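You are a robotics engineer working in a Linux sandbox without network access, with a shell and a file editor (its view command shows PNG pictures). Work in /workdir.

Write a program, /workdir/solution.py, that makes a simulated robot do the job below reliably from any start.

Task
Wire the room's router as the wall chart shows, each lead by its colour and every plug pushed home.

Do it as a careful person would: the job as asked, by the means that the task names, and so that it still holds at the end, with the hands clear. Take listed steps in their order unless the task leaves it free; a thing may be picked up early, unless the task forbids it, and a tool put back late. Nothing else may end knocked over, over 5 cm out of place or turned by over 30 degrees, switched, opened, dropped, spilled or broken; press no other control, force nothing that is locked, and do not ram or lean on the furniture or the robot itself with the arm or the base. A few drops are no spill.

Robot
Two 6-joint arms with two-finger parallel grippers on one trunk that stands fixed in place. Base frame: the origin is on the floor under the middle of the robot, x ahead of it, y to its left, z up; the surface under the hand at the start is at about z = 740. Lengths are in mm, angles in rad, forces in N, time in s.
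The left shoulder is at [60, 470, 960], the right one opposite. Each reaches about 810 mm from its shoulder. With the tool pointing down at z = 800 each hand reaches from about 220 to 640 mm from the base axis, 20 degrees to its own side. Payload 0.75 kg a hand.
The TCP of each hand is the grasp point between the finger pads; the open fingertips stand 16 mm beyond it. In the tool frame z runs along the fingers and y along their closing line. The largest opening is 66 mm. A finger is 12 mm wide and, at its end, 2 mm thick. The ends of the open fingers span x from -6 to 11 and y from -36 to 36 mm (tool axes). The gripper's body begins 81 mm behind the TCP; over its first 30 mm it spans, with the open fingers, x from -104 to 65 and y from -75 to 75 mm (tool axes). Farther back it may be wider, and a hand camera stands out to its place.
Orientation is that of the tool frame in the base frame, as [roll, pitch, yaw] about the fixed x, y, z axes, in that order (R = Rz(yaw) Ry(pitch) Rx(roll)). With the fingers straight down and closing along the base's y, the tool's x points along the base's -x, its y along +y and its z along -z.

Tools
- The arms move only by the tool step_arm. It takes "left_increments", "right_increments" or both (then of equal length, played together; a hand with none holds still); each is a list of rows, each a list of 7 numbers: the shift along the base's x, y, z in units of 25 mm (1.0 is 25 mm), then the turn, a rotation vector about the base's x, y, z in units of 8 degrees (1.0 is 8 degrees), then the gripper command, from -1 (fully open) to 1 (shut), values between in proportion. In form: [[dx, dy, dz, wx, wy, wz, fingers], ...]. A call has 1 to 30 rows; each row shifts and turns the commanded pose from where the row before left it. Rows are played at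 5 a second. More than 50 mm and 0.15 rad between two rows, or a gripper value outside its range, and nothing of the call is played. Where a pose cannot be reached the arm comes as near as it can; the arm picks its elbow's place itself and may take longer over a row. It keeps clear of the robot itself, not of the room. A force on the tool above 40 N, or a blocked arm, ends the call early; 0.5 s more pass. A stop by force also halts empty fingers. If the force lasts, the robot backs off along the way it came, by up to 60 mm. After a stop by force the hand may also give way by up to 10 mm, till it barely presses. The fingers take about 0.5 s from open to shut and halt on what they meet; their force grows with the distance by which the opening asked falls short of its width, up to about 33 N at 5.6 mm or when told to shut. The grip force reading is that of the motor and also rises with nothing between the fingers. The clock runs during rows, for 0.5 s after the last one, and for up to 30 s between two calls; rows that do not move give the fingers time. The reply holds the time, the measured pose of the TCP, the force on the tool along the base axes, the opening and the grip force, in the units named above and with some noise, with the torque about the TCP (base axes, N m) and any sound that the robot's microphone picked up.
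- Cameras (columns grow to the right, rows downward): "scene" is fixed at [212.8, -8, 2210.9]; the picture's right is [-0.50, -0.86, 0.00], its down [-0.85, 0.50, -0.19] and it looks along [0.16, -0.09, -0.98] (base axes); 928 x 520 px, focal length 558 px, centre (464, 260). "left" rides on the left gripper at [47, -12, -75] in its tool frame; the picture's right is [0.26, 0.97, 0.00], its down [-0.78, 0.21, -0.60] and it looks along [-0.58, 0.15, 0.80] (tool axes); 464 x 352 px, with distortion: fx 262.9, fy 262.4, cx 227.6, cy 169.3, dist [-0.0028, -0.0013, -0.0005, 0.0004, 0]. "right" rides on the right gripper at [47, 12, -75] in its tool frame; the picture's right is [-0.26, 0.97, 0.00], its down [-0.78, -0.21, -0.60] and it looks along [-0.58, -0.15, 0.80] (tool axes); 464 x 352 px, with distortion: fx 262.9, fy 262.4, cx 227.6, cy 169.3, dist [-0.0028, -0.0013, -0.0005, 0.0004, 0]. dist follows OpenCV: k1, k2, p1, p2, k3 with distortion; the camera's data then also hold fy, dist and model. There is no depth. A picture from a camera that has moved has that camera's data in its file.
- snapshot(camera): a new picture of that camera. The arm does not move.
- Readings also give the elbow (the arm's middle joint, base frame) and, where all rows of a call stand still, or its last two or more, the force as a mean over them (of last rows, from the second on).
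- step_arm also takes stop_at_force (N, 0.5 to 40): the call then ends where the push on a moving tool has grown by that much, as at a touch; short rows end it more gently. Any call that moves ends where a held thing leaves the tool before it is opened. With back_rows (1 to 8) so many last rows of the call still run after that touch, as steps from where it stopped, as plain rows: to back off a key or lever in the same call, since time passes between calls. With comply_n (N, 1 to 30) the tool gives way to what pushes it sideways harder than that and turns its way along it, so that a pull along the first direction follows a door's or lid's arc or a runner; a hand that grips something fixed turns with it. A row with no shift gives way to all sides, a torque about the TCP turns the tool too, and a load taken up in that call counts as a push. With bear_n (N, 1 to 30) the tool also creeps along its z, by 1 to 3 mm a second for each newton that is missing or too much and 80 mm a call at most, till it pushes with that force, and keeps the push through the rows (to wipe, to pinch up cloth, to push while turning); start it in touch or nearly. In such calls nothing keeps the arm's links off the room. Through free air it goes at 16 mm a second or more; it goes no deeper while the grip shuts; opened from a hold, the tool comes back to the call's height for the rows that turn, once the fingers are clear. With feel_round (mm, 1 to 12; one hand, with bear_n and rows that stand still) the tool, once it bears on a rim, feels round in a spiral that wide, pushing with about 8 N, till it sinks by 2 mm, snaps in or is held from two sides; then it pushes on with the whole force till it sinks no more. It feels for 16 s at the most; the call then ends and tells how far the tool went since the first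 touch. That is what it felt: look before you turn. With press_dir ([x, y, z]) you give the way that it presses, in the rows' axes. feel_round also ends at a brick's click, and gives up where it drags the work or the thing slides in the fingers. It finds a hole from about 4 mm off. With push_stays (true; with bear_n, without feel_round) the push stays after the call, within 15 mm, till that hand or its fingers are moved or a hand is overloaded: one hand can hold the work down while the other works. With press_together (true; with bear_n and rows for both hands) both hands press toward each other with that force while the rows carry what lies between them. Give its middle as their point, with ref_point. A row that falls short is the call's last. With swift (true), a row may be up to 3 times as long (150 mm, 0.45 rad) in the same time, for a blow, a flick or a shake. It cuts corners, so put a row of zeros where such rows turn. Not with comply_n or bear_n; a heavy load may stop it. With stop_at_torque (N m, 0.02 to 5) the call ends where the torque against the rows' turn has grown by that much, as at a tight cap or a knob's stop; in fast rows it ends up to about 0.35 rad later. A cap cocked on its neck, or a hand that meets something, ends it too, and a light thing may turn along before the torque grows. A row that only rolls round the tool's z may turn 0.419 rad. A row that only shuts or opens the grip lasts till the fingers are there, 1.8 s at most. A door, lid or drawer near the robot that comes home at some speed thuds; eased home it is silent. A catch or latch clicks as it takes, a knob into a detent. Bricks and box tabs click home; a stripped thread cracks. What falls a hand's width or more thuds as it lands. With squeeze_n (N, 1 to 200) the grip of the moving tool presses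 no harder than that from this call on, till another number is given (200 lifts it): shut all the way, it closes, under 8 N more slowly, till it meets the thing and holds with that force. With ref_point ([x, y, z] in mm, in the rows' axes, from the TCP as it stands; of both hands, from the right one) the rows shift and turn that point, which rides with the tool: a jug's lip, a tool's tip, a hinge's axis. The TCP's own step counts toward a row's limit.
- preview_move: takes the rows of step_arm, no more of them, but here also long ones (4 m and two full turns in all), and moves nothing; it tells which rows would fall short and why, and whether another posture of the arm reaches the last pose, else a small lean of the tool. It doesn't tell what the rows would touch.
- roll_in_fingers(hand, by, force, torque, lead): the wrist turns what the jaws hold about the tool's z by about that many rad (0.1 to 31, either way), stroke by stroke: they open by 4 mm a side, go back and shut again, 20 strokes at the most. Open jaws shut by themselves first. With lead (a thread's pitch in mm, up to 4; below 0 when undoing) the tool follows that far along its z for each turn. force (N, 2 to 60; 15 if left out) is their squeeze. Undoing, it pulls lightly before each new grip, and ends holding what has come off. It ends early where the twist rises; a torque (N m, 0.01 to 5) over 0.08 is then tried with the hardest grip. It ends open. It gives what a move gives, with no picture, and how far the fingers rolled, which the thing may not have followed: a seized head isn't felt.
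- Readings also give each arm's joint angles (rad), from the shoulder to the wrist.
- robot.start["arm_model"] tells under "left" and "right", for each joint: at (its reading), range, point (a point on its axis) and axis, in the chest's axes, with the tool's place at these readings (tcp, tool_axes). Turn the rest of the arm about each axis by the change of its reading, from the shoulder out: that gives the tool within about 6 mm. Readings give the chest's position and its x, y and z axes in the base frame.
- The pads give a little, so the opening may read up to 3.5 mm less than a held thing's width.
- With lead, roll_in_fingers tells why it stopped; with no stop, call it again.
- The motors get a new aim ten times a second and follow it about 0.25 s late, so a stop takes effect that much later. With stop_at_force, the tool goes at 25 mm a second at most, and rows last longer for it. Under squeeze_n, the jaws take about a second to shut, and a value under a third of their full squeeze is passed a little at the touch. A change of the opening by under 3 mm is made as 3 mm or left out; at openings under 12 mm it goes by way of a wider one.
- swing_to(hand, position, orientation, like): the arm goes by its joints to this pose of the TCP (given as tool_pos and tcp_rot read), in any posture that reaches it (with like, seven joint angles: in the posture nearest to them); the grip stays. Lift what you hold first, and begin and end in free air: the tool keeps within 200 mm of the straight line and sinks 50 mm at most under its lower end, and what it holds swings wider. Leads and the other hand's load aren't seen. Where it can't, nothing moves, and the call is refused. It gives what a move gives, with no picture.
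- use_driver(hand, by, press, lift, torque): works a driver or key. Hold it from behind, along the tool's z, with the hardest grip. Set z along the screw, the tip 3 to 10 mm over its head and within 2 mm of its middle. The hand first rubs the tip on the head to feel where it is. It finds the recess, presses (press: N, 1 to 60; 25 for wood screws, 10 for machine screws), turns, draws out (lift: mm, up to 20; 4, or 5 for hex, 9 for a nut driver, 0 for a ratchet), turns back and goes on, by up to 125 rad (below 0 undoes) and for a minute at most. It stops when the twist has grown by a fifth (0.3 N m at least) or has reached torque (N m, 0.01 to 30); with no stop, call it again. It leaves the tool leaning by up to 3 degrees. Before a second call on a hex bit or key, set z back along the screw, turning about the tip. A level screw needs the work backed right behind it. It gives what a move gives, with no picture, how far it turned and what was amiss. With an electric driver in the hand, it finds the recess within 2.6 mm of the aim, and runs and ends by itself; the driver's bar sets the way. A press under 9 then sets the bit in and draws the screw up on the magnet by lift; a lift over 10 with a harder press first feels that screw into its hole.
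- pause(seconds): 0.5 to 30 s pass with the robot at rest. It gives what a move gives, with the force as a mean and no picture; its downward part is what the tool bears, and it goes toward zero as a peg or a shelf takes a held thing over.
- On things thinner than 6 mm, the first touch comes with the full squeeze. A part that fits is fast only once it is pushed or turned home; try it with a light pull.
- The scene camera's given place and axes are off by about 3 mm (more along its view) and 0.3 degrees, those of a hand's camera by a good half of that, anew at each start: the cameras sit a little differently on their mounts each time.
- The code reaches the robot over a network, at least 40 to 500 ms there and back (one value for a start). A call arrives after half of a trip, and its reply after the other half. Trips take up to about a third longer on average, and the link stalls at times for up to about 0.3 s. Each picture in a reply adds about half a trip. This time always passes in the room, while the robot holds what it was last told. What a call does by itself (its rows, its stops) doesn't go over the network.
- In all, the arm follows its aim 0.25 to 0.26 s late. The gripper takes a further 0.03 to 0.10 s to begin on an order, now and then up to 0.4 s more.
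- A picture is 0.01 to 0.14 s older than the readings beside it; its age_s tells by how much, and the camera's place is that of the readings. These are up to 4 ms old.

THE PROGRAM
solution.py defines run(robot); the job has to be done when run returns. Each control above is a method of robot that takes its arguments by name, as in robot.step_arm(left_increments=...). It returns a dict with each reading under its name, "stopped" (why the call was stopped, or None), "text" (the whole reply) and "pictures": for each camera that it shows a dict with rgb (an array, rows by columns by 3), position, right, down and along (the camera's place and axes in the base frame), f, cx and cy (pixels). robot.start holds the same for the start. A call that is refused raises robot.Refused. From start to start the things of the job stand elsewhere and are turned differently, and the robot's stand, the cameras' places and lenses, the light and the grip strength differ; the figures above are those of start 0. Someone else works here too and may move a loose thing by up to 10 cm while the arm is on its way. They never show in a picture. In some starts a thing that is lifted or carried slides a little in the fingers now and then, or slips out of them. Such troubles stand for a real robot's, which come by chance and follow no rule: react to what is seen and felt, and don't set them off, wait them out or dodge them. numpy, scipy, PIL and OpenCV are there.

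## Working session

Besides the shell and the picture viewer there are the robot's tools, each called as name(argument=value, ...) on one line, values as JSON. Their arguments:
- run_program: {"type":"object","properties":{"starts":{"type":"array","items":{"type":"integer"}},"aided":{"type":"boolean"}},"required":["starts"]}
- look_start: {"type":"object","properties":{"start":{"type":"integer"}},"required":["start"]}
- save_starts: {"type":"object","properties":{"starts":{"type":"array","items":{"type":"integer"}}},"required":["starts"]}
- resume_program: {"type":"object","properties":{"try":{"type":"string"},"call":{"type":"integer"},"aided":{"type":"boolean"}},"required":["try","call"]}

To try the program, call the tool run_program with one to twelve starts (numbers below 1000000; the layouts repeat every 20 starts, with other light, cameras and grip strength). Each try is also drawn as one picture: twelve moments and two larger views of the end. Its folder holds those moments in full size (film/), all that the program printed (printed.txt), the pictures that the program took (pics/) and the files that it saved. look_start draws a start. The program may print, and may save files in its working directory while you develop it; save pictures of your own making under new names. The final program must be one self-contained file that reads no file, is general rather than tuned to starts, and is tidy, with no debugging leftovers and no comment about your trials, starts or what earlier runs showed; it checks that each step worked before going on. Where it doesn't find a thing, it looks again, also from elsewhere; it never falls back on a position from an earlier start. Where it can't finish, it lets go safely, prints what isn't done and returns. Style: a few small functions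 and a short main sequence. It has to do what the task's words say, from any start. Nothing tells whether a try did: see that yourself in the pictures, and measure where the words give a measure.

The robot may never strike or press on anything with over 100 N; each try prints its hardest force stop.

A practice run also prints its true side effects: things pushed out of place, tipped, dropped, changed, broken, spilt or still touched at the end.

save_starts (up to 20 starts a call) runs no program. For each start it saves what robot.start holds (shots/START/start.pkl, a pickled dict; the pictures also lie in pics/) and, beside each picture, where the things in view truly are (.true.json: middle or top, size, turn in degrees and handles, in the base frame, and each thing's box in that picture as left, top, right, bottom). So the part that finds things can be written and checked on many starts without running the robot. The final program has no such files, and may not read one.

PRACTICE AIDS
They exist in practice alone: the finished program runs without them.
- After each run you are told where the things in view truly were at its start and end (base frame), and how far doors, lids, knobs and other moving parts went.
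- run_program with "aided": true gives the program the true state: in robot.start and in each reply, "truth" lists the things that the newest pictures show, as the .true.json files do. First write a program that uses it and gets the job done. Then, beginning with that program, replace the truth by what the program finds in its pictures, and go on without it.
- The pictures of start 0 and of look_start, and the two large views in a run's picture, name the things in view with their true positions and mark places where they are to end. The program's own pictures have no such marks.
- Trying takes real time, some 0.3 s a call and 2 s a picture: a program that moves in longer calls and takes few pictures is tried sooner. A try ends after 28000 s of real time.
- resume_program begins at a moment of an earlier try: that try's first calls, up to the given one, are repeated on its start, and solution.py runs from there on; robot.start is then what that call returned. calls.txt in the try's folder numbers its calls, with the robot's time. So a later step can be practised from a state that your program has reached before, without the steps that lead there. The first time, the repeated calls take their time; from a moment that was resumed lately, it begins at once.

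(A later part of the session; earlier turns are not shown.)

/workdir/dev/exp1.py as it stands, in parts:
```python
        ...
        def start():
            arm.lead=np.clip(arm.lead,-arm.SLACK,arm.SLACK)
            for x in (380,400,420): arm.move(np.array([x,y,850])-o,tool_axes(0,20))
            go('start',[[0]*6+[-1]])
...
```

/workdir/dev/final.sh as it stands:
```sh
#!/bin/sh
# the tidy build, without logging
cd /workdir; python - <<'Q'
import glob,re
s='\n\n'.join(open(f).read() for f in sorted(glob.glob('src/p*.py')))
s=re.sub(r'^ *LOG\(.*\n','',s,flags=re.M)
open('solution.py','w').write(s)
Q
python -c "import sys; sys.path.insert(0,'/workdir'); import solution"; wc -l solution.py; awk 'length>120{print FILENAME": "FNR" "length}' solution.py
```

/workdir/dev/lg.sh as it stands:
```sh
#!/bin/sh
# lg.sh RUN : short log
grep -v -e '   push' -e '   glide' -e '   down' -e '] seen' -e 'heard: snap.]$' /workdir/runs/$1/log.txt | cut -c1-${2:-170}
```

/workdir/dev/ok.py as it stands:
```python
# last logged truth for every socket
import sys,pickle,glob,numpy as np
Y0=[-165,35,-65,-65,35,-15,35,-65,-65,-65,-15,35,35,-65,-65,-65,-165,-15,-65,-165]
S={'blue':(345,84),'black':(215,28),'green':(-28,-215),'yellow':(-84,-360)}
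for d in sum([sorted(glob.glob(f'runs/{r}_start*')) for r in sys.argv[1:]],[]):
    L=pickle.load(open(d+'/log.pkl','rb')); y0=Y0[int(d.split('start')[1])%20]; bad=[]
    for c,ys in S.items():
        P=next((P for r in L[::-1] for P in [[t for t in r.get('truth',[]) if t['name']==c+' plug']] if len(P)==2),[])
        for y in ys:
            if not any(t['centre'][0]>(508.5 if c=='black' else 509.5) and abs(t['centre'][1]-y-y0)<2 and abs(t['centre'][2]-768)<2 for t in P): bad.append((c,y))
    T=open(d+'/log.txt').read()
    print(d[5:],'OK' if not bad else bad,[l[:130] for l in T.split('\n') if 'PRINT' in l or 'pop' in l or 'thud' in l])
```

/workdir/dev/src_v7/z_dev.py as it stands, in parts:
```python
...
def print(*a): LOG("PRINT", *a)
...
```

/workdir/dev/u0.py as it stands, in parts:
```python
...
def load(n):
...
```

run_program(starts=[1012,1018,1019,1020,1047,1003,1004,1006,1009,1010,1000,34], aided=true)

```text
start 1012: the program ran to its end; ended at 1014 s after 601 calls; force stops 0; side effects: none; picture: runs/023_start1012/film.png
truly, at the start (base frame, mm): blue lead middle [338.0, -89.0, 743.0]; blue plug middle [448.0, -7.0, 747.0], turned -80.0 degrees; blue plug middle [470.0, -125.0, 747.0], turned -80.0 degrees; black lead middle [277.0, 176.0, 743.0]; black plug middle [410.0, 150.0, 747.0], turned -127.0 degrees; black plug middle [338.0, 55.0, 747.0], turned -127.0 degrees; green lead middle [297.0, 380.0, 743.0]; green plug middle [430.0, 414.0, 747.0], turned -101.0 degrees; green plug middle [406.0, 297.0, 747.0], turned -101.0 degrees; yellow lead middle [306.0, -315.0, 743.0]; yellow plug middle [400.0, -215.0, 747.0], turned -69.0 degrees; yellow plug middle [443.0, -327.0, 747.0], turned -69.0 degrees
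truly, at the end (base frame, mm): blue lead middle [402.0, 248.0, 754.0]; blue plug middle [512.0, 380.0, 768.0], turned -90.0 degrees; blue plug middle [512.0, 119.0, 768.0], turned -90.0 degrees; black lead middle [393.0, 158.0, 752.0]; black plug middle [510.0, 250.0, 768.0], turned -90.0 degrees; black plug middle [510.0, 63.0, 768.0], turned -90.0 degrees; green lead middle [392.0, -85.0, 752.0]; green plug middle [511.0, 7.0, 768.0], turned -90.0 degrees; green plug middle [512.0, -180.0, 768.0], turned -90.0 degrees; yellow lead middle [405.0, -186.0, 752.0]; yellow plug middle [512.0, -49.0, 768.0], turned -90.0 degrees; yellow plug middle [511.0, -325.0, 768.0], turned -90.0 degrees
snaps 8 pokes 8 plans 13 prints 0 exc 0 calls 601

start 1018: the program ran to its end; ended at 1442 s after 684 calls; force stops 0; side effects: none; picture: runs/023_start1018/film.png
truly, at the start (base frame, mm): blue lead middle [278.0, -218.0, 744.0]; blue plug middle [399.0, -141.0, 747.0], turned -79.0 degrees; blue plug middle [401.0, -261.0, 747.0], turned -81.0 degrees; black lead middle [287.0, -14.0, 743.0]; black plug middle [398.0, 65.0, 747.0], turned -81.0 degrees; black plug middle [417.0, -54.0, 747.0], turned -81.0 degrees; green lead middle [302.0, 239.0, 743.0]; green plug middle [438.0, 258.0, 747.0], turned -108.0 degrees; green plug middle [401.0, 144.0, 747.0], turned -108.0 degrees; yellow lead middle [277.0, -348.0, 744.0]; yellow plug middle [402.0, -338.0, 747.0], turned -120.0 degrees; yellow plug middle [373.0, -465.0, 747.0], turned -117.0 degrees
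truly, at the end (base frame, mm): blue lead middle [402.0, 148.0, 754.0]; blue plug middle [512.0, 280.0, 768.0], turned -90.0 degrees; blue plug middle [512.0, 19.0, 768.0], turned -90.0 degrees; black lead middle [393.0, 57.0, 752.0]; black plug middle [510.0, 150.0, 768.0], turned -90.0 degrees; black plug middle [510.0, -37.0, 768.0], turned -90.0 degrees; green lead middle [393.0, -189.0, 752.0]; green plug middle [511.0, -93.0, 768.0], turned -90.0 degrees; green plug middle [511.0, -280.0, 768.0], turned -90.0 degrees; yellow lead middle [405.0, -287.0, 752.0]; yellow plug middle [511.0, -149.0, 768.0], turned -90.0 degrees; yellow plug middle [511.0, -425.0, 768.0], turned -90.0 degrees
snaps 8 pokes 9 plans 16 prints 0 exc 0 calls 684

start 1019: the program ran to its end; ended at 1061 s after 569 calls; force stops 0; side effects: none; picture: runs/023_start1019/film.png
truly, at the start (base frame, mm): blue lead middle [333.0, -289.0, 743.0]; blue plug middle [450.0, -218.0, 747.0], turned -85.0 degrees; blue plug middle [461.0, -337.0, 747.0], turned -85.0 degrees; black lead middle [344.0, -30.0, 743.0]; black plug middle [480.0, -18.0, 747.0], turned -111.0 degrees; black plug middle [436.0, -130.0, 747.0], turned -111.0 degrees; green lead middle [374.0, 284.0, 742.0]; green plug middle [509.0, 259.0, 747.0], turned -127.0 degrees; green plug middle [437.0, 162.0, 747.0], turned -127.0 degrees; yellow lead middle [333.0, -499.0, 743.0]; yellow plug middle [411.0, -386.0, 747.0], turned -60.0 degrees; yellow plug middle [470.0, -490.0, 747.0], turned -60.0 degrees
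truly, at the end (base frame, mm): blue lead middle [402.0, 49.0, 755.0]; blue plug middle [512.0, 180.0, 768.0], turned -90.0 degrees; blue plug middle [511.0, -81.0, 768.0], turned -90.0 degrees; black lead middle [393.0, -41.0, 752.0]; black plug middle [510.0, 50.0, 768.0], turned -90.0 degrees; black plug middle [510.0, -137.0, 768.0], turned -90.0 degrees; green lead middle [393.0, -285.0, 753.0]; green plug middle [511.0, -193.0, 768.0], turned -90.0 degrees; green plug middle [512.0, -380.0, 768.0], turned -90.0 degrees; yellow lead middle [405.0, -386.0, 752.0]; yellow plug middle [512.0, -249.0, 768.0], turned -90.0 degrees; yellow plug middle [512.0, -525.0, 768.0], turned -90.0 degrees
snaps 8 pokes 8 plans 12 prints 0 exc 0 calls 569

start 1020: the program ran to its end; ended at 1076 s after 634 calls; force stops 0; side effects: none; picture: runs/023_start1020/film.png
truly, at the start (base frame, mm): blue lead middle [309.0, -274.0, 744.0]; blue plug middle [446.0, -223.0, 747.0], turned -88.0 degrees; blue plug middle [419.0, -339.0, 747.0], turned -92.0 degrees; black lead middle [329.0, -70.0, 743.0]; black plug middle [457.0, -27.0, 747.0], turned -98.0 degrees; black plug middle [441.0, -146.0, 747.0], turned -98.0 degrees; green lead middle [362.0, 180.0, 743.0]; green plug middle [492.0, 225.0, 747.0], turned -97.0 degrees; green plug middle [478.0, 106.0, 747.0], turned -97.0 degrees; yellow lead middle [282.0, -398.0, 744.0]; yellow plug middle [405.0, -388.0, 747.0], turned -116.0 degrees; yellow plug middle [388.0, -503.0, 747.0], turned -115.0 degrees
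truly, at the end (base frame, mm): blue lead middle [402.0, 48.0, 754.0]; blue plug middle [512.0, 180.0, 768.0], turned -90.0 degrees; blue plug middle [511.0, -81.0, 768.0], turned -90.0 degrees; black lead middle [393.0, -42.0, 752.0]; black plug middle [510.0, 50.0, 768.0], turned -90.0 degrees; black plug middle [510.0, -137.0, 768.0], turned -90.0 degrees; green lead middle [392.0, -285.0, 753.0]; green plug middle [511.0, -193.0, 768.0], turned -90.0 degrees; green plug middle [511.0, -380.0, 768.0], turned -90.0 degrees; yellow lead middle [405.0, -387.0, 752.0]; yellow plug middle [511.0, -249.0, 768.0], turned -90.0 degrees; yellow plug middle [511.0, -525.0, 768.0], turned -90.0 degrees
snaps 8 pokes 10 plans 13 prints 0 exc 0 calls 634

start 1047: the program ran to its end; ended at 1264 s after 751 calls; force stops 0; side effects: none; picture: runs/023_start1047/film.png
truly, at the start (base frame, mm): blue lead middle [295.0, -171.0, 743.0]; blue plug middle [407.0, -92.0, 747.0], turned -81.0 degrees; blue plug middle [426.0, -210.0, 747.0], turned -81.0 degrees; black lead middle [311.0, 43.0, 744.0]; black plug middle [418.0, 119.0, 747.0], turned -84.0 degrees; black plug middle [444.0, 1.0, 747.0], turned -83.0 degrees; green lead middle [266.0, 156.0, 743.0]; green plug middle [403.0, 167.0, 747.0], turned -112.0 degrees; green plug middle [356.0, 52.0, 747.0], turned -111.0 degrees; yellow lead middle [359.0, -446.0, 743.0]; yellow plug middle [454.0, -347.0, 747.0], turned -70.0 degrees; yellow plug middle [495.0, -459.0, 747.0], turned -70.0 degrees
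truly, at the end (base frame, mm): blue lead middle [402.0, 149.0, 754.0]; blue plug middle [512.0, 280.0, 768.0], turned -90.0 degrees; blue plug middle [511.0, 19.0, 768.0], turned -90.0 degrees; black lead middle [393.0, 57.0, 752.0]; black plug middle [510.0, 150.0, 768.0], turned -90.0 degrees; green lead middle [392.0, -189.0, 753.0]; green plug middle [512.0, -93.0, 768.0], turned -90.0 degrees; green plug middle [511.0, -280.0, 768.0], turned -90.0 degrees; yellow lead middle [405.0, -287.0, 752.0]; yellow plug middle [511.0, -149.0, 768.0], turned -90.0 degrees; yellow plug middle [511.0, -425.0, 768.0], turned -90.0 degrees
snaps 8 pokes 10 plans 17 prints 0 exc 0 calls 751

start 1003: the program ran to its end; ended at 1121 s after 656 calls; force stops 0; side effects: none; picture: runs/023_start1003/film.png
truly, at the start (base frame, mm): blue lead middle [297.0, -202.0, 743.0]; blue plug middle [429.0, -162.0, 747.0], turned -99.0 degrees; blue plug middle [410.0, -280.0, 747.0], turned -99.0 degrees; black lead middle [264.0, -23.0, 743.0]; black plug middle [378.0, 52.0, 747.0], turned -83.0 degrees; black plug middle [392.0, -67.0, 747.0], turned -83.0 degrees; green lead middle [355.0, 359.0, 743.0]; green plug middle [492.0, 354.0, 747.0], turned -118.0 degrees; green plug middle [436.0, 248.0, 747.0], turned -118.0 degrees; yellow lead middle [300.0, -422.0, 743.0]; yellow plug middle [403.0, -331.0, 747.0], turned -75.0 degrees; yellow plug middle [435.0, -447.0, 747.0], turned -75.0 degrees
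truly, at the end (base frame, mm): blue lead middle [402.0, 148.0, 754.0]; blue plug middle [512.0, 280.0, 768.0], turned -90.0 degrees; blue plug middle [512.0, 19.0, 768.0], turned -90.0 degrees; black lead middle [393.0, 57.0, 751.0]; black plug middle [510.0, 150.0, 768.0], turned -90.0 degrees; green lead middle [392.0, -188.0, 753.0]; green plug middle [511.0, -93.0, 768.0], turned -90.0 degrees; green plug middle [511.0, -280.0, 768.0], turned -90.0 degrees; yellow lead middle [405.0, -286.0, 752.0]; yellow plug middle [511.0, -149.0, 768.0], turned -90.0 degrees; yellow plug middle [511.0, -425.0, 768.0], turned -90.0 degrees
snaps 8 pokes 9 plans 15 prints 0 exc 0 calls 656

start 1004: the program ran to its end; ended at 1218 s after 615 calls; force stops 0; side effects: none; picture: runs/023_start1004/film.png
truly, at the start (base frame, mm): blue lead middle [317.0, -94.0, 743.0]; blue plug middle [423.0, -7.0, 747.0], turned -77.0 degrees; blue plug middle [451.0, -124.0, 747.0], turned -77.0 degrees; black lead middle [301.0, 111.0, 743.0]; black plug middle [408.0, 195.0, 747.0], turned -78.0 degrees; black plug middle [433.0, 78.0, 747.0], turned -78.0 degrees; green lead middle [358.0, 402.0, 743.0]; green plug middle [495.0, 408.0, 747.0], turned -113.0 degrees; green plug middle [447.0, 298.0, 747.0], turned -113.0 degrees; yellow lead middle [268.0, -290.0, 743.0]; yellow plug middle [366.0, -194.0, 747.0], turned -72.0 degrees; yellow plug middle [404.0, -308.0, 747.0], turned -72.0 degrees
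truly, at the end (base frame, mm): blue lead middle [402.0, 248.0, 754.0]; blue plug middle [512.0, 380.0, 768.0], turned -90.0 degrees; blue plug middle [512.0, 119.0, 768.0], turned -90.0 degrees; black lead middle [393.0, 158.0, 751.0]; black plug middle [510.0, 250.0, 768.0], turned -90.0 degrees; black plug middle [510.0, 63.0, 768.0], turned -90.0 degrees; green lead middle [392.0, -85.0, 752.0]; green plug middle [511.0, 7.0, 768.0], turned -90.0 degrees; green plug middle [511.0, -180.0, 768.0], turned -90.0 degrees; yellow lead middle [405.0, -187.0, 752.0]; yellow plug middle [511.0, -49.0, 768.0], turned -90.0 degrees; yellow plug middle [511.0, -325.0, 768.0], turned -90.0 degrees
snaps 8 pokes 10 plans 12 prints 0 exc 0 calls 615

start 1006: the program ran to its end; ended at 1130 s after 669 calls; force stops 0; side effects: none; picture: runs/023_start1006/film.png
truly, at the start (base frame, mm): blue lead middle [305.0, -139.0, 743.0]; blue plug middle [422.0, -67.0, 747.0], turned -84.0 degrees; blue plug middle [434.0, -186.0, 747.0], turned -84.0 degrees; black lead middle [283.0, 174.0, 743.0]; black plug middle [416.0, 203.0, 747.0], turned -104.0 degrees; black plug middle [387.0, 86.0, 747.0], turned -104.0 degrees; green lead middle [368.0, 168.0, 744.0]; green plug middle [443.0, 273.0, 747.0], turned -55.0 degrees; green plug middle [511.0, 175.0, 747.0], turned -55.0 degrees; yellow lead middle [349.0, -318.0, 743.0]; yellow plug middle [469.0, -252.0, 747.0], turned -87.0 degrees; yellow plug middle [475.0, -372.0, 747.0], turned -87.0 degrees
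truly, at the end (base frame, mm): blue lead middle [402.0, 249.0, 754.0]; blue plug middle [512.0, 380.0, 768.0], turned -90.0 degrees; blue plug middle [511.0, 119.0, 768.0], turned -90.0 degrees; black lead middle [393.0, 158.0, 752.0]; black plug middle [510.0, 250.0, 768.0], turned -90.0 degrees; black plug middle [510.0, 63.0, 768.0], turned -90.0 degrees; green lead middle [393.0, -76.0, 753.0]; green plug middle [511.0, 7.0, 768.0], turned -90.0 degrees; green plug middle [512.0, -180.0, 768.0], turned -90.0 degrees; yellow lead middle [405.0, -187.0, 752.0]; yellow plug middle [512.0, -49.0, 768.0], turned -90.0 degrees; yellow plug middle [511.0, -325.0, 768.0], turned -90.0 degrees
snaps 8 pokes 8 plans 16 prints 1 exc 0 calls 669

start 1009: the program ran to its end; ended at 1124 s after 644 calls; force stops 0; side effects: none; picture: runs/023_start1009/film.png
truly, at the start (base frame, mm): blue lead middle [295.0, -191.0, 744.0]; blue plug middle [384.0, -87.0, 747.0], turned -66.0 degrees; blue plug middle [433.0, -197.0, 747.0], turned -67.0 degrees; black lead middle [345.0, -24.0, 743.0]; black plug middle [411.0, 92.0, 747.0], turned -54.0 degrees; black plug middle [481.0, -5.0, 747.0], turned -54.0 degrees; green lead middle [285.0, 279.0, 743.0]; green plug middle [421.0, 266.0, 747.0], turned -121.0 degrees; green plug middle [359.0, 163.0, 747.0], turned -121.0 degrees; yellow lead middle [380.0, -219.0, 743.0]; yellow plug middle [515.0, -196.0, 747.0], turned -106.0 degrees; yellow plug middle [482.0, -312.0, 747.0], turned -106.0 degrees
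truly, at the end (base frame, mm): blue lead middle [402.0, 148.0, 754.0]; blue plug middle [512.0, 280.0, 768.0], turned -90.0 degrees; blue plug middle [511.0, 19.0, 768.0], turned -90.0 degrees; black lead middle [392.0, 61.0, 751.0]; black plug middle [510.0, 150.0, 768.0], turned -90.0 degrees; black plug middle [510.0, -37.0, 768.0], turned -90.0 degrees; green lead middle [393.0, -189.0, 753.0]; green plug middle [512.0, -93.0, 768.0], turned -90.0 degrees; green plug middle [512.0, -280.0, 768.0], turned -90.0 degrees; yellow lead middle [405.0, -287.0, 752.0]; yellow plug middle [512.0, -149.0, 768.0], turned -90.0 degrees; yellow plug middle [512.0, -425.0, 768.0], turned -90.0 degrees
snaps 8 pokes 10 plans 14 prints 0 exc 0 calls 644

start 1010: the program ran to its end; ended at 1139 s after 612 calls; force stops 0; side effects: none; picture: runs/023_start1010/film.png
truly, at the start (base frame, mm): blue lead middle [332.0, -121.0, 743.0]; blue plug middle [469.0, -115.0, 747.0], turned -113.0 degrees; blue plug middle [422.0, -225.0, 747.0], turned -113.0 degrees; black lead middle [348.0, 141.0, 743.0]; black plug middle [476.0, 190.0, 747.0], turned -92.0 degrees; black plug middle [462.0, 72.0, 747.0], turned -95.0 degrees; green lead middle [334.0, 282.0, 743.0]; green plug middle [437.0, 370.0, 747.0], turned -73.0 degrees; green plug middle [470.0, 255.0, 747.0], turned -78.0 degrees; yellow lead middle [336.0, -346.0, 743.0]; yellow plug middle [455.0, -277.0, 747.0], turned -86.0 degrees; yellow plug middle [464.0, -397.0, 747.0], turned -86.0 degrees
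truly, at the end (base frame, mm): blue lead middle [402.0, 198.0, 754.0]; blue plug middle [512.0, 330.0, 768.0], turned -90.0 degrees; blue plug middle [512.0, 69.0, 768.0], turned -90.0 degrees; black lead middle [393.0, 108.0, 751.0]; black plug middle [510.0, 200.0, 768.0], turned -90.0 degrees; black plug middle [510.0, 13.0, 767.0], turned -91.0 degrees; green lead middle [392.0, -136.0, 753.0]; green plug middle [511.0, -43.0, 768.0], turned -90.0 degrees; green plug middle [511.0, -230.0, 768.0], turned -90.0 degrees; yellow lead middle [405.0, -237.0, 752.0]; yellow plug middle [511.0, -99.0, 768.0], turned -90.0 degrees; yellow plug middle [511.0, -375.0, 768.0], turned -90.0 degrees
snaps 8 pokes 8 plans 14 prints 0 exc 0 calls 612

start 1000: the program ran to its end; ended at 1146 s after 634 calls; force stops 0; side effects: none; picture: runs/023_start1000/film.png
truly, at the start (base frame, mm): blue lead middle [310.0, -274.0, 744.0]; blue plug middle [447.0, -223.0, 747.0], turned -88.0 degrees; blue plug middle [419.0, -339.0, 747.0], turned -92.0 degrees; black lead middle [329.0, -70.0, 743.0]; black plug middle [457.0, -27.0, 747.0], turned -98.0 degrees; black plug middle [441.0, -146.0, 747.0], turned -98.0 degrees; green lead middle [362.0, 180.0, 743.0]; green plug middle [492.0, 225.0, 747.0], turned -97.0 degrees; green plug middle [478.0, 106.0, 747.0], turned -97.0 degrees; yellow lead middle [282.0, -398.0, 744.0]; yellow plug middle [405.0, -387.0, 747.0], turned -116.0 degrees; yellow plug middle [388.0, -503.0, 747.0], turned -115.0 degrees
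truly, at the end (base frame, mm): blue lead middle [402.0, 48.0, 754.0]; blue plug middle [512.0, 180.0, 768.0], turned -90.0 degrees; blue plug middle [512.0, -81.0, 768.0], turned -90.0 degrees; black lead middle [393.0, -43.0, 751.0]; black plug middle [510.0, 50.0, 768.0], turned -90.0 degrees; black plug middle [510.0, -137.0, 768.0], turned -90.0 degrees; green lead middle [392.0, -285.0, 752.0]; green plug middle [511.0, -193.0, 768.0], turned -90.0 degrees; green plug middle [512.0, -380.0, 768.0], turned -90.0 degrees; yellow lead middle [405.0, -386.0, 752.0]; yellow plug middle [512.0, -249.0, 768.0], turned -90.0 degrees; yellow plug middle [512.0, -525.0, 768.0], turned -90.0 degrees
snaps 8 pokes 9 plans 14 prints 0 exc 0 calls 634

start 34: the program ran to its end; ended at 1276 s after 640 calls; force stops 0; side effects: none; picture: runs/023_start34/film.png
truly, at the start (base frame, mm): blue lead middle [347.0, -228.0, 743.0]; blue plug middle [437.0, -123.0, 747.0], turned -67.0 degrees; blue plug middle [484.0, -234.0, 747.0], turned -67.0 degrees; black lead middle [273.0, 56.0, 743.0]; black plug middle [404.0, 88.0, 747.0], turned -102.0 degrees; black plug middle [379.0, -29.0, 747.0], turned -102.0 degrees; green lead middle [346.0, 73.0, 744.0]; green plug middle [431.0, 180.0, 747.0], turned -65.0 degrees; green plug middle [484.0, 72.0, 747.0], turned -64.0 degrees; yellow lead middle [298.0, -405.0, 743.0]; yellow plug middle [399.0, -312.0, 747.0], turned -73.0 degrees; yellow plug middle [434.0, -426.0, 747.0], turned -73.0 degrees
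truly, at the end (base frame, mm): blue lead middle [402.0, 148.0, 754.0]; blue plug middle [512.0, 280.0, 768.0], turned -90.0 degrees; blue plug middle [511.0, 19.0, 768.0], turned -90.0 degrees; black lead middle [393.0, 57.0, 752.0]; black plug middle [510.0, 150.0, 768.0], turned -90.0 degrees; black plug middle [510.0, -37.0, 768.0], turned -90.0 degrees; green lead middle [392.0, -186.0, 753.0]; green plug middle [511.0, -93.0, 768.0], turned -90.0 degrees; green plug middle [511.0, -280.0, 768.0], turned -90.0 degrees; yellow lead middle [405.0, -286.0, 752.0]; yellow plug middle [511.0, -149.0, 768.0], turned -90.0 degrees; yellow plug middle [511.0, -425.0, 768.0], turned -90.0 degrees
snaps 8 pokes 8 plans 15 prints 0 exc 0 calls 640
```

```bash
cd /workdir && python dev/ok.py 023 && python dev/depth.py 023 && rm -rf dev/src_v8 && cp -r src dev/src_v8; sh dev/lg.sh 023_start1006 | grep -B6 -A8 PRINT | cut -c1-160
```

```text
023_start1000 OK []
023_start1003 OK []
023_start1004 OK []
023_start1006 OK ['[260 448] PRINT the right arm was stopped: stopped in row 8 (right hand): the held thing left the tool; the commanded pose is now ']
023_start1009 OK []
023_start1010 OK []
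023_start1012 OK []
023_start1018 OK []
023_start1019 OK []
023_start1020 OK []
023_start1047 OK []
023_start34 OK []
(False, 0) [(-1.0, 2), (0.0, 50), (1.0, 20)]
(False, 1) [(0.0, 12), (1.0, 60)]
(False, 2) [(0.0, 20), (1.0, 52)]
(False, 3) [(0.0, 31), (1.0, 41)]
(False, 4) [(0.0, 31), (1.0, 41)]
(False, 5) [(0.0, 39), (1.0, 33)]
(True, 0) [(-1.0, 3), (0.0, 21)]
(True, 1) [(0.0, 24)]
(True, 2) [(0.0, 24)]
(True, 3) [(0.0, 24)]
(True, 4) [(0.0, 24)]
(True, 5) [(0.0, 24)]
[231 394]    ->  [-60.   67.5   7. ] 25
[251 432] PLAN blue right [ -87.4 -215.1] -36 -3 20 [-2.4  0.  14.6]
[253 436] watch [-0.2 -1.1  0. ] -1.5 0.87 0.89
[258 444] took 15.0 [-1.1 -0.  13.5]
[258 444]    ->  [-140.    -2.5    7. ] 30
[260 448] TEXT ['stopped in row 8 (right hand): the held thing left the tool; the commanded pose is now the measured one']
[260 448] PRINT the right arm was stopped: stopped in row 8 (right hand): the held thing left the tool; the commanded pose is now the measured one
[286 483] PLAN blue right [ -80.6 -181.1] -24 -3 20 [-2.4  0.  14.6]
[288 490] watch [-0.9 -0.3  0. ] 0.0 0.87 0.9
[293 498] took 15.0 [-1.2  0.  13.2]
[293 498]    ->  [-140.    -2.5    7. ] 27
[309 530] PLAN blue left [-70.2  60.6] 8 -3 20 [-2.4  0.  14.6]
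[311 534] watch [-0.2  0.2  0. ] 1.5 0.86 0.89
[316 542] took 15.0 [-1.4  0.  13.4]
[316 542]    ->  [-140.   237.5    7. ] 27
```

```bash
cd /workdir && grep -h PRINT runs/01[89]_start*/log.txt runs/02[0-3]_start*/log.txt | sed 's/^\[[0-9 ]*\] //' | cut -c1-110 | sed 's/[0-9.]\+/N/g' | sort | uniq -c | sort -rn; python - <<'E'
import pickle,glob,numpy as np
n=0
for d in sorted(glob.glob('runs/02[0-3]_start*')):
    L=pickle.load(open(d+'/log.pkl','rb')); last={}
    for i,r in enumerate(L):
        holding=any(r.get(h+'_width',66)<30 for h in('left','right') ) if 'left_width' in r else None
        for c in ('blue','black','green','yellow'):
            t=[t for t in r.get('truth',[]) if t['name']==c+' lead']
            if t:
                p=np.array(t[0]['centre'])
                if c in last and np.linalg.norm(p-last[c][0])>15:
                    W=[min(q.get('left_width',66),q.get('right_width',66)) for q in L[max(last[c][1]-2,0):i+1]]
                    if min(W)>40: print(d,i+1,c,last[c][0],p); n+=1
                last[c]=p,i
print(n)
E
```

```text
      6 PRINT the fingers are N mm apart, so the black plug is not between them
      3 PRINT the yellow plug does not sit well between the fingers
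      3 PRINT the right arm was stopped: stopped in row N (right hand): the held thing left the tool; the commanded po
      3 PRINT the black plug is no longer where it was
      2 PRINT the blue plug does not sit well between the fingers
      1 PRINT the left arm was stopped: stopped in row N (left hand): the held thing left the tool; the commanded pose
      1 PRINT the fingers are N mm apart, so the green plug is not between them
      1 PRINT the fingers are N mm apart, so the blue plug is not between them
      1 PRINT the blue plug does not find the NET socket of the data outlet
      1 PRINT the black lead lies out of reach
      1 PRINT not done: the black plug is not home in the DC socket of the power supply
0
```

```bash
cd /workdir && sh dev/final.sh && grep -n 'LOG\|truth\|pickle\|open(' solution.py; sed -n '/^def push_home/,/^def insert/p' solution.py; grep -n '#' solution.py | grep -v -- '-----' | cut -c1-150
```

```text
1261 solution.py
def push_home(grasp, line):
    """Pushes harder each time, as long as the nose seems to be in the socket; tells whether it has snapped in."""
    arm, heard = grasp.arm, len(grasp.arm.sounds)
    for force, least_depth in ((14, 1.5), (21, 3), (24, 3.5), (27, 0)):
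        depth = arm.shove(grasp.nose(), line, grasp.level, force)
        snapped = any("snap" in sound for sound in arm.sounds[heard:])
        astray = np.linalg.norm((arm.held(grasp.nose()) - line)[1:]) > 2.5
        if snapped or astray or not least_depth < depth < grasp.shape.nose + 3:
            break
    if snapped:  # the catch takes a little before the plug is all the way in
        arm.shove(grasp.nose(), line, grasp.level, min(force + 4, 27))
    arm.relax()
    return snapped


def insert(grasp, socket, offsets):
23:Device = namedtuple("Device", "y width depth lettering")  # lettering: 1 light on dark, -1 dark on light
37:# Letter: (advance, outlines as x, y, x, y, ...) in hundredths of the letter's height.
56:# Outline of the open finger at +y as its camera sees it, in the tool frame: inner edge, tip, outer edge.
118:        self.sightings = {}  # for each viewpoint: the view, points in the table frame, their pixels
119:        self.fingertips = None  # a view, points in the tool frame, their pixels
120:        self.white = np.full(3, 180.0)  # the table's colour in this camera
329:Plug = namedtuple("Plug", "colour place heading score")  # place: the middle of its body; heading: of its nose, degrees
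480:    SLACK = np.array([0.0015, 0.0155, 0.009, 0.002, 0.003, 0.001])  # rad that a moving joint trails its command
481:    STIFFNESS = np.array([78, 350, 300, 62, 150, 12]) * 1000  # N mm / rad
563:        with suppress(Setback):  # a firm push may count as a blocked arm
588:PAD = np.array([1.5, 0, 16.5])  # the middle of the fingers' ends, in the tool frame
589:WATCHED = np.array([-22, 0, 90])  # where a thing shows well between the open fingers, in the tool frame
592:SEARCH = [(0, -0.3), (0, -1), (-1.4, -0.3), (1.4, -0.3), (0, 1.3), (0, -2.6), (0, 2.9)]  # y and z round a socket
605:        ends = (5.5 if high else 2.0) + 5.5 * abs(np.sin(np.radians(tilt)))  # their height over the table
606:        self.body = PAD - self.level.T @ [along, 0, ends - LYING_HEIGHT]  # the body's middle in the tool frame
733:    if snapped:  # the catch takes a little before the plug is all the way in
747:        askew = arm.held(grasp.nose())[0] > 5  # it went in and jammed
756:WALL = 255  # its x
822:        self.wiring = {}  # colour: its two sockets, the left one first
823:        self.order = ()  # see order_of_work
824:        self.plugged = {}  # socket: the colour of the plug that was put to it
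825:        self.latched = set()  # the sockets whose plugs were heard or felt to go home
826:        self.checked = set()  # the sockets whose plugs were then found to be home
828:        self.last_seen = {colour: [] for colour in COLOURS}  # the y of each loose plug
829:        self.missed = []  # the sightings of plugs that could not be taken
864:# sense: 1 if the upper lead passes to the lower one's left; shares: how far along each of the two the crossing lies
917:            return 0.47  # other cables are dark as well, so only their gaps tell
939:End = namedtuple("End", "plug socket goal anchor side")  # goal: a y; anchor: the other plug's place; side: 1 if left
941:SPAN = 320  # so far apart the two plugs of a lead lie at ease
942:BY_BODY, BY_CABLE = (-3, 2, -8), (-20, -32)  # places along a plug
944:ANYWHERE = (TABLE_RIGHT + 45, TABLE_LEFT - 45)  # stretches of the table, from one y to another
1039:            # They are hooked: the plug of the one that is on top where they first cross jumps over the other.
1045:            # The upper one steps aside, its far plug first if the near one needs the room.
1237:        if any("pop" in sound for sound in arm.sounds):  # some plug was pulled, so each is pushed again
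```

run_program(starts=[2000,2001,2002,2003,2004,2005,2006,2007,2008,2009,2010,2011])

```text
start 2000: the program ran to its end; ended at 1264 s after 660 calls; force stops 0; side effects: none; picture: runs/024_start2000/film.png
truly, at the start (base frame, mm): blue lead middle [310.0, -274.0, 744.0]; blue plug middle [447.0, -223.0, 747.0], turned -88.0 degrees; blue plug middle [419.0, -339.0, 747.0], turned -92.0 degrees; black lead middle [329.0, -70.0, 743.0]; black plug middle [457.0, -27.0, 747.0], turned -98.0 degrees; black plug middle [441.0, -146.0, 747.0], turned -98.0 degrees; green lead middle [362.0, 180.0, 743.0]; green plug middle [492.0, 225.0, 747.0], turned -97.0 degrees; green plug middle [478.0, 106.0, 747.0], turned -97.0 degrees; yellow lead middle [282.0, -398.0, 744.0]; yellow plug middle [405.0, -387.0, 747.0], turned -116.0 degrees; yellow plug middle [388.0, -503.0, 747.0], turned -115.0 degrees
truly, at the end (base frame, mm): blue lead middle [402.0, 48.0, 754.0]; blue plug middle [512.0, 180.0, 768.0], turned -90.0 degrees; blue plug middle [511.0, -81.0, 768.0], turned -90.0 degrees; black lead middle [393.0, -43.0, 752.0]; black plug middle [510.0, 50.0, 768.0], turned -90.0 degrees; black plug middle [510.0, -137.0, 768.0], turned -90.0 degrees; green lead middle [392.0, -285.0, 752.0]; green plug middle [512.0, -193.0, 768.0], turned -90.0 degrees; green plug middle [512.0, -380.0, 768.0], turned -90.0 degrees; yellow lead middle [405.0, -386.0, 752.0]; yellow plug middle [511.0, -249.0, 768.0], turned -90.0 degrees; yellow plug middle [512.0, -525.0, 768.0], turned -90.0 degrees

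start 2001: the program ran to its end; ended at 1161 s after 674 calls; force stops 0; side effects: none; picture: runs/024_start2001/film.png
truly, at the start (base frame, mm): blue lead middle [313.0, -125.0, 743.0]; blue plug middle [417.0, -50.0, 747.0], turned -72.0 degrees; blue plug middle [453.0, -164.0, 747.0], turned -72.0 degrees; black lead middle [363.0, 163.0, 743.0]; black plug middle [497.0, 182.0, 747.0], turned -108.0 degrees; black plug middle [460.0, 68.0, 747.0], turned -108.0 degrees; green lead middle [259.0, 244.0, 744.0]; green plug middle [389.0, 287.0, 747.0], turned -97.0 degrees; green plug middle [375.0, 168.0, 747.0], turned -99.0 degrees; yellow lead middle [304.0, -308.0, 743.0]; yellow plug middle [378.0, -192.0, 747.0], turned -58.0 degrees; yellow plug middle [441.0, -293.0, 747.0], turned -58.0 degrees
truly, at the end (base frame, mm): blue lead middle [403.0, 260.0, 754.0]; blue plug middle [512.0, 380.0, 768.0], turned -90.0 degrees; blue plug middle [512.0, 119.0, 768.0], turned -90.0 degrees; black lead middle [393.0, 157.0, 752.0]; black plug middle [510.0, 250.0, 768.0], turned -89.0 degrees; black plug middle [510.0, 63.0, 768.0], turned -90.0 degrees; green lead middle [393.0, -88.0, 752.0]; green plug middle [512.0, 7.0, 768.0], turned -90.0 degrees; green plug middle [512.0, -180.0, 768.0], turned -90.0 degrees; yellow lead middle [405.0, -187.0, 752.0]; yellow plug middle [512.0, -49.0, 768.0], turned -90.0 degrees; yellow plug middle [512.0, -325.0, 768.0], turned -90.0 degrees
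the left arm was stopped: stopped in row 9 (left hand): the held thing left the tool; the commanded pose is now the measured one

start 2002: the program ran to its end; ended at 1246 s after 671 calls; force stops 0; side effects: none; picture: runs/024_start2002/film.png
truly, at the start (base frame, mm): blue lead middle [343.0, -210.0, 743.0]; blue plug middle [438.0, -111.0, 747.0], turned -70.0 degrees; blue plug middle [480.0, -223.0, 747.0], turned -70.0 degrees; black lead middle [367.0, 26.0, 743.0]; black plug middle [480.0, 100.0, 747.0], turned -86.0 degrees; black plug middle [495.0, -20.0, 747.0], turned -83.0 degrees; green lead middle [256.0, 135.0, 743.0]; green plug middle [376.0, 203.0, 747.0], turned -87.0 degrees; green plug middle [383.0, 80.0, 747.0], turned -89.0 degrees; yellow lead middle [367.0, -366.0, 743.0]; yellow plug middle [490.0, -306.0, 747.0], turned -90.0 degrees; yellow plug middle [490.0, -426.0, 747.0], turned -90.0 degrees
truly, at the end (base frame, mm): blue lead middle [402.0, 148.0, 754.0]; blue plug middle [512.0, 280.0, 768.0], turned -90.0 degrees; blue plug middle [511.0, 19.0, 768.0], turned -90.0 degrees; black lead middle [393.0, 58.0, 752.0]; black plug middle [510.0, 150.0, 768.0], turned -90.0 degrees; green lead middle [392.0, -185.0, 752.0]; green plug middle [512.0, -93.0, 768.0], turned -90.0 degrees; green plug middle [511.0, -280.0, 768.0], turned -90.0 degrees; yellow lead middle [405.0, -287.0, 752.0]; yellow plug middle [511.0, -149.0, 768.0], turned -90.0 degrees; yellow plug middle [511.0, -425.0, 768.0], turned -90.0 degrees

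start 2003: the program ran to its end; ended at 1097 s after 652 calls; force stops 0; side effects: none; picture: runs/024_start2003/film.png
truly, at the start (base frame, mm): blue lead middle [297.0, -202.0, 743.0]; blue plug middle [429.0, -162.0, 747.0], turned -99.0 degrees; blue plug middle [410.0, -280.0, 747.0], turned -99.0 degrees; black lead middle [264.0, -23.0, 743.0]; black plug middle [378.0, 52.0, 747.0], turned -83.0 degrees; black plug middle [392.0, -67.0, 747.0], turned -83.0 degrees; green lead middle [355.0, 359.0, 743.0]; green plug middle [492.0, 354.0, 747.0], turned -118.0 degrees; green plug middle [436.0, 248.0, 747.0], turned -118.0 degrees; yellow lead middle [300.0, -422.0, 743.0]; yellow plug middle [403.0, -331.0, 747.0], turned -75.0 degrees; yellow plug middle [435.0, -447.0, 747.0], turned -75.0 degrees
truly, at the end (base frame, mm): blue lead middle [402.0, 148.0, 754.0]; blue plug middle [512.0, 280.0, 768.0], turned -90.0 degrees; blue plug middle [511.0, 19.0, 768.0], turned -90.0 degrees; black lead middle [393.0, 57.0, 751.0]; black plug middle [510.0, 150.0, 768.0], turned -90.0 degrees; green lead middle [392.0, -189.0, 753.0]; green plug middle [511.0, -280.0, 768.0], turned -90.0 degrees; yellow lead middle [405.0, -287.0, 752.0]; yellow plug middle [511.0, -425.0, 768.0], turned -90.0 degrees

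start 2004: the program ran to its end; ended at 1094 s after 579 calls; force stops 0; side effects: none; picture: runs/024_start2004/film.png
truly, at the start (base frame, mm): blue lead middle [317.0, -94.0, 743.0]; blue plug middle [423.0, -7.0, 747.0], turned -77.0 degrees; blue plug middle [451.0, -124.0, 747.0], turned -77.0 degrees; black lead middle [301.0, 111.0, 743.0]; black plug middle [408.0, 195.0, 747.0], turned -78.0 degrees; black plug middle [433.0, 78.0, 747.0], turned -78.0 degrees; green lead middle [358.0, 402.0, 743.0]; green plug middle [495.0, 408.0, 747.0], turned -113.0 degrees; green plug middle [447.0, 298.0, 747.0], turned -113.0 degrees; yellow lead middle [268.0, -290.0, 743.0]; yellow plug middle [367.0, -194.0, 747.0], turned -72.0 degrees; yellow plug middle [404.0, -308.0, 747.0], turned -72.0 degrees
truly, at the end (base frame, mm): blue lead middle [402.0, 248.0, 754.0]; blue plug middle [512.0, 380.0, 768.0], turned -90.0 degrees; blue plug middle [512.0, 119.0, 768.0], turned -90.0 degrees; black lead middle [393.0, 158.0, 752.0]; black plug middle [510.0, 250.0, 768.0], turned -90.0 degrees; black plug middle [510.0, 63.0, 768.0], turned -90.0 degrees; green lead middle [393.0, -85.0, 753.0]; green plug middle [511.0, 7.0, 768.0], turned -90.0 degrees; green plug middle [511.0, -180.0, 768.0], turned -90.0 degrees; yellow lead middle [405.0, -187.0, 752.0]; yellow plug middle [512.0, -49.0, 768.0], turned -90.0 degrees; yellow plug middle [512.0, -325.0, 768.0], turned -90.0 degrees

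start 2005: the program ran to its end; ended at 1150 s after 640 calls; force stops 0; side effects: none; picture: runs/024_start2005/film.png
truly, at the start (base frame, mm): blue lead middle [326.0, -190.0, 743.0]; blue plug middle [442.0, -117.0, 747.0], turned -84.0 degrees; blue plug middle [456.0, -236.0, 747.0], turned -84.0 degrees; black lead middle [333.0, -26.0, 743.0]; black plug middle [394.0, 95.0, 747.0], turned -53.0 degrees; black plug middle [466.0, 0.0, 747.0], turned -53.0 degrees; green lead middle [285.0, 343.0, 743.0]; green plug middle [422.0, 335.0, 747.0], turned -119.0 degrees; green plug middle [363.0, 230.0, 747.0], turned -119.0 degrees; yellow lead middle [358.0, -334.0, 743.0]; yellow plug middle [495.0, -321.0, 747.0], turned -110.0 degrees; yellow plug middle [453.0, -433.0, 747.0], turned -110.0 degrees
truly, at the end (base frame, mm): blue lead middle [402.0, 198.0, 754.0]; blue plug middle [512.0, 330.0, 768.0], turned -90.0 degrees; blue plug middle [512.0, 69.0, 768.0], turned -90.0 degrees; black lead middle [393.0, 107.0, 752.0]; black plug middle [510.0, 200.0, 768.0], turned -90.0 degrees; black plug middle [510.0, 13.0, 768.0], turned -90.0 degrees; green lead middle [392.0, -135.0, 753.0]; green plug middle [511.0, -43.0, 768.0], turned -90.0 degrees; yellow lead middle [405.0, -238.0, 752.0]; yellow plug middle [511.0, -99.0, 768.0], turned -90.0 degrees; yellow plug middle [511.0, -375.0, 768.0], turned -90.0 degrees

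start 2006: the program ran to its end; ended at 1201 s after 719 calls; force stops 0; side effects: none; picture: runs/024_start2006/film.png
truly, at the start (base frame, mm): blue lead middle [305.0, -139.0, 743.0]; blue plug middle [422.0, -67.0, 747.0], turned -84.0 degrees; blue plug middle [434.0, -186.0, 747.0], turned -84.0 degrees; black lead middle [283.0, 174.0, 743.0]; black plug middle [416.0, 203.0, 747.0], turned -104.0 degrees; black plug middle [387.0, 86.0, 747.0], turned -104.0 degrees; green lead middle [368.0, 168.0, 744.0]; green plug middle [443.0, 273.0, 747.0], turned -55.0 degrees; green plug middle [511.0, 175.0, 747.0], turned -55.0 degrees; yellow lead middle [349.0, -318.0, 743.0]; yellow plug middle [469.0, -252.0, 747.0], turned -87.0 degrees; yellow plug middle [475.0, -372.0, 747.0], turned -87.0 degrees
truly, at the end (base frame, mm): blue lead middle [402.0, 248.0, 755.0]; blue plug middle [511.0, 380.0, 768.0], turned -90.0 degrees; blue plug middle [512.0, 119.0, 768.0], turned -90.0 degrees; black lead middle [393.0, 155.0, 751.0]; black plug middle [510.0, 250.0, 768.0], turned -90.0 degrees; black plug middle [510.0, 63.0, 768.0], turned -90.0 degrees; green lead middle [394.0, -73.0, 753.0]; green plug middle [511.0, 7.0, 768.0], turned -90.0 degrees; green plug middle [512.0, -180.0, 768.0], turned -90.0 degrees; yellow lead middle [405.0, -187.0, 752.0]; yellow plug middle [512.0, -49.0, 768.0], turned -90.0 degrees; yellow plug middle [511.0, -325.0, 768.0], turned -90.0 degrees

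start 2007: the program ran to its end; ended at 1400 s after 794 calls; force stops 0; side effects: none; picture: runs/024_start2007/film.png
truly, at the start (base frame, mm): blue lead middle [295.0, -171.0, 743.0]; blue plug middle [407.0, -92.0, 747.0], turned -81.0 degrees; blue plug middle [426.0, -210.0, 747.0], turned -81.0 degrees; black lead middle [311.0, 43.0, 744.0]; black plug middle [418.0, 119.0, 747.0], turned -84.0 degrees; black plug middle [444.0, 1.0, 747.0], turned -83.0 degrees; green lead middle [266.0, 156.0, 743.0]; green plug middle [403.0, 167.0, 747.0], turned -112.0 degrees; green plug middle [356.0, 52.0, 747.0], turned -111.0 degrees; yellow lead middle [359.0, -446.0, 743.0]; yellow plug middle [454.0, -347.0, 747.0], turned -70.0 degrees; yellow plug middle [495.0, -459.0, 747.0], turned -70.0 degrees
truly, at the end (base frame, mm): blue lead middle [402.0, 148.0, 754.0]; blue plug middle [512.0, 280.0, 768.0], turned -90.0 degrees; blue plug middle [511.0, 19.0, 768.0], turned -90.0 degrees; black lead middle [393.0, 57.0, 752.0]; black plug middle [510.0, 150.0, 768.0], turned -90.0 degrees; black plug middle [510.0, -37.0, 768.0], turned -90.0 degrees; green lead middle [392.0, -185.0, 753.0]; green plug middle [511.0, -93.0, 768.0], turned -90.0 degrees; green plug middle [511.0, -280.0, 768.0], turned -90.0 degrees; yellow lead middle [405.0, -287.0, 752.0]; yellow plug middle [511.0, -149.0, 768.0], turned -90.0 degrees; yellow plug middle [511.0, -425.0, 768.0], turned -90.0 degrees

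start 2008: the program ran to its end; ended at 1267 s after 641 calls; force stops 0; side effects: none; picture: runs/024_start2008/film.png
truly, at the start (base frame, mm): blue lead middle [352.0, -252.0, 743.0]; blue plug middle [442.0, -148.0, 747.0], turned -67.0 degrees; blue plug middle [489.0, -259.0, 747.0], turned -67.0 degrees; black lead middle [254.0, -23.0, 743.0]; black plug middle [353.0, 68.0, 747.0], turned -74.0 degrees; black plug middle [387.0, -47.0, 747.0], turned -74.0 degrees; green lead middle [312.0, 206.0, 743.0]; green plug middle [385.0, 322.0, 747.0], turned -58.0 degrees; green plug middle [449.0, 221.0, 747.0], turned -58.0 degrees; yellow lead middle [263.0, -412.0, 743.0]; yellow plug middle [377.0, -334.0, 747.0], turned -81.0 degrees; yellow plug middle [395.0, -452.0, 747.0], turned -81.0 degrees
truly, at the end (base frame, mm): blue lead middle [402.0, 148.0, 754.0]; blue plug middle [512.0, 280.0, 768.0], turned -90.0 degrees; blue plug middle [512.0, 19.0, 768.0], turned -90.0 degrees; black lead middle [393.0, 57.0, 752.0]; black plug middle [510.0, 150.0, 768.0], turned -90.0 degrees; green lead middle [392.0, -185.0, 753.0]; green plug middle [511.0, -93.0, 768.0], turned -90.0 degrees; green plug middle [511.0, -280.0, 768.0], turned -90.0 degrees; yellow lead middle [405.0, -288.0, 752.0]; yellow plug middle [511.0, -149.0, 768.0], turned -90.0 degrees; yellow plug middle [511.0, -425.0, 768.0], turned -90.0 degrees

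start 2009: the program ran to its end; ended at 1371 s after 659 calls; force stops 0; side effects: none; picture: runs/024_start2009/film.png
truly, at the start (base frame, mm): blue lead middle [295.0, -191.0, 744.0]; blue plug middle [384.0, -87.0, 747.0], turned -66.0 degrees; blue plug middle [433.0, -197.0, 747.0], turned -67.0 degrees; black lead middle [345.0, -24.0, 743.0]; black plug middle [411.0, 92.0, 747.0], turned -54.0 degrees; black plug middle [481.0, -5.0, 747.0], turned -54.0 degrees; green lead middle [285.0, 279.0, 743.0]; green plug middle [421.0, 266.0, 747.0], turned -121.0 degrees; green plug middle [359.0, 163.0, 747.0], turned -121.0 degrees; yellow lead middle [380.0, -219.0, 743.0]; yellow plug middle [515.0, -196.0, 747.0], turned -106.0 degrees; yellow plug middle [482.0, -312.0, 747.0], turned -106.0 degrees
truly, at the end (base frame, mm): blue lead middle [402.0, 149.0, 755.0]; blue plug middle [512.0, 280.0, 768.0], turned -90.0 degrees; blue plug middle [511.0, 19.0, 768.0], turned -90.0 degrees; black lead middle [392.0, 61.0, 752.0]; black plug middle [510.0, 150.0, 768.0], turned -90.0 degrees; green lead middle [393.0, -185.0, 753.0]; green plug middle [512.0, -280.0, 768.0], turned -90.0 degrees; yellow lead middle [405.0, -287.0, 752.0]; yellow plug middle [511.0, -149.0, 768.0], turned -90.0 degrees; yellow plug middle [512.0, -425.0, 768.0], turned -90.0 degrees

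start 2010: the program ran to its end; ended at 1251 s after 623 calls; force stops 0; side effects: none; picture: runs/024_start2010/film.png
truly, at the start (base frame, mm): blue lead middle [332.0, -121.0, 743.0]; blue plug middle [469.0, -114.0, 747.0], turned -113.0 degrees; blue plug middle [422.0, -225.0, 747.0], turned -113.0 degrees; black lead middle [347.0, 141.0, 743.0]; black plug middle [476.0, 191.0, 747.0], turned -92.0 degrees; black plug middle [462.0, 72.0, 747.0], turned -95.0 degrees; green lead middle [334.0, 282.0, 743.0]; green plug middle [437.0, 370.0, 747.0], turned -73.0 degrees; green plug middle [470.0, 255.0, 747.0], turned -78.0 degrees; yellow lead middle [336.0, -346.0, 743.0]; yellow plug middle [455.0, -277.0, 747.0], turned -86.0 degrees; yellow plug middle [464.0, -397.0, 747.0], turned -86.0 degrees
truly, at the end (base frame, mm): blue lead middle [402.0, 198.0, 754.0]; blue plug middle [512.0, 330.0, 768.0], turned -90.0 degrees; blue plug middle [512.0, 69.0, 768.0], turned -90.0 degrees; black lead middle [393.0, 107.0, 752.0]; black plug middle [510.0, 200.0, 768.0], turned -90.0 degrees; black plug middle [510.0, 13.0, 768.0], turned -90.0 degrees; green lead middle [393.0, -135.0, 753.0]; green plug middle [512.0, -43.0, 768.0], turned -90.0 degrees; green plug middle [512.0, -230.0, 768.0], turned -90.0 degrees; yellow lead middle [405.0, -237.0, 752.0]; yellow plug middle [511.0, -99.0, 768.0], turned -90.0 degrees; yellow plug middle [512.0, -375.0, 768.0], turned -90.0 degrees

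start 2011: the program ran to its end; ended at 1077 s after 589 calls; force stops 0; side effects: none; picture: runs/024_start2011/film.png
truly, at the start (base frame, mm): blue lead middle [304.0, -58.0, 744.0]; blue plug middle [418.0, 21.0, 747.0], turned -81.0 degrees; blue plug middle [435.0, -98.0, 747.0], turned -81.0 degrees; black lead middle [325.0, 7.0, 744.0]; black plug middle [442.0, 76.0, 747.0], turned -85.0 degrees; black plug middle [452.0, -44.0, 747.0], turned -85.0 degrees; green lead middle [256.0, 339.0, 743.0]; green plug middle [372.0, 412.0, 747.0], turned -84.0 degrees; green plug middle [385.0, 293.0, 747.0], turned -84.0 degrees; yellow lead middle [360.0, -168.0, 743.0]; yellow plug middle [494.0, -140.0, 747.0], turned -105.0 degrees; yellow plug middle [465.0, -257.0, 747.0], turned -105.0 degrees
truly, at the end (base frame, mm): blue lead middle [402.0, 249.0, 754.0]; blue plug middle [512.0, 380.0, 768.0], turned -90.0 degrees; blue plug middle [512.0, 119.0, 768.0], turned -90.0 degrees; black lead middle [393.0, 158.0, 752.0]; black plug middle [510.0, 250.0, 768.0], turned -90.0 degrees; black plug middle [510.0, 63.0, 768.0], turned -90.0 degrees; green lead middle [393.0, -85.0, 752.0]; green plug middle [511.0, 7.0, 768.0], turned -90.0 degrees; green plug middle [512.0, -180.0, 768.0], turned -90.0 degrees; yellow lead middle [405.0, -187.0, 752.0]; yellow plug middle [512.0, -49.0, 768.0], turned -90.0 degrees; yellow plug middle [512.0, -325.0, 768.0], turned -90.0 degrees
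```

```bash
cd /workdir; ls runs/024_start2003 runs/024_start2003/film; ls runs/024_start2003/pics | tail -20; cat > dev/last.py <<'E'
# last.py RUN start... : the last eight pictures that the program took, one row per start
import sys,glob,cv2,numpy as np
rows=[]
for s in sys.argv[2:]:
    fs=sorted(glob.glob(f'runs/{sys.argv[1]}_start{s}/pics/*.png'))[-8:]
    ims=[]
    for f in fs:
        im=cv2.imread(f)[::-1,::-1]; h,w=im.shape[:2]
        im=im[40:260,w//2-100:w//2+100].astype(np.float32); im=(255*(im/max(im.max(),1))**.7).astype(np.uint8).copy()
        cv2.putText(im,f'{s} '+f.split('/')[-1][:5],(2,14),0,.45,(0,255,255),1); ims.append(im)
    rows.append(np.hstack(ims))
cv2.imwrite('view/last.png',np.vstack(rows))
E
python dev/last.py 024 2002 2003 2005 2008 2009
```

```text
runs/024_start2003:
calls.txt
film
film.png
pics
printed.txt
solution.py

runs/024_start2003/film:
00_0s.png
01_38s.png
02_85s.png
03_121s.png
04_185s.png
05_259s.png
06_363s.png
07_499s.png
08_688s.png
09_807s.png
10_945s.png
11_1097s.png
670_left.json
670_left.png
685_left.json
685_left.png
687_left.json
687_left.png
689_left.json
689_left.png
692_right.json
692_right.png
694_right.json
694_right.png
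696_right.json
696_right.png
699_right.json
699_right.png
702_left.json
702_left.png
705_right.json
705_right.png
```

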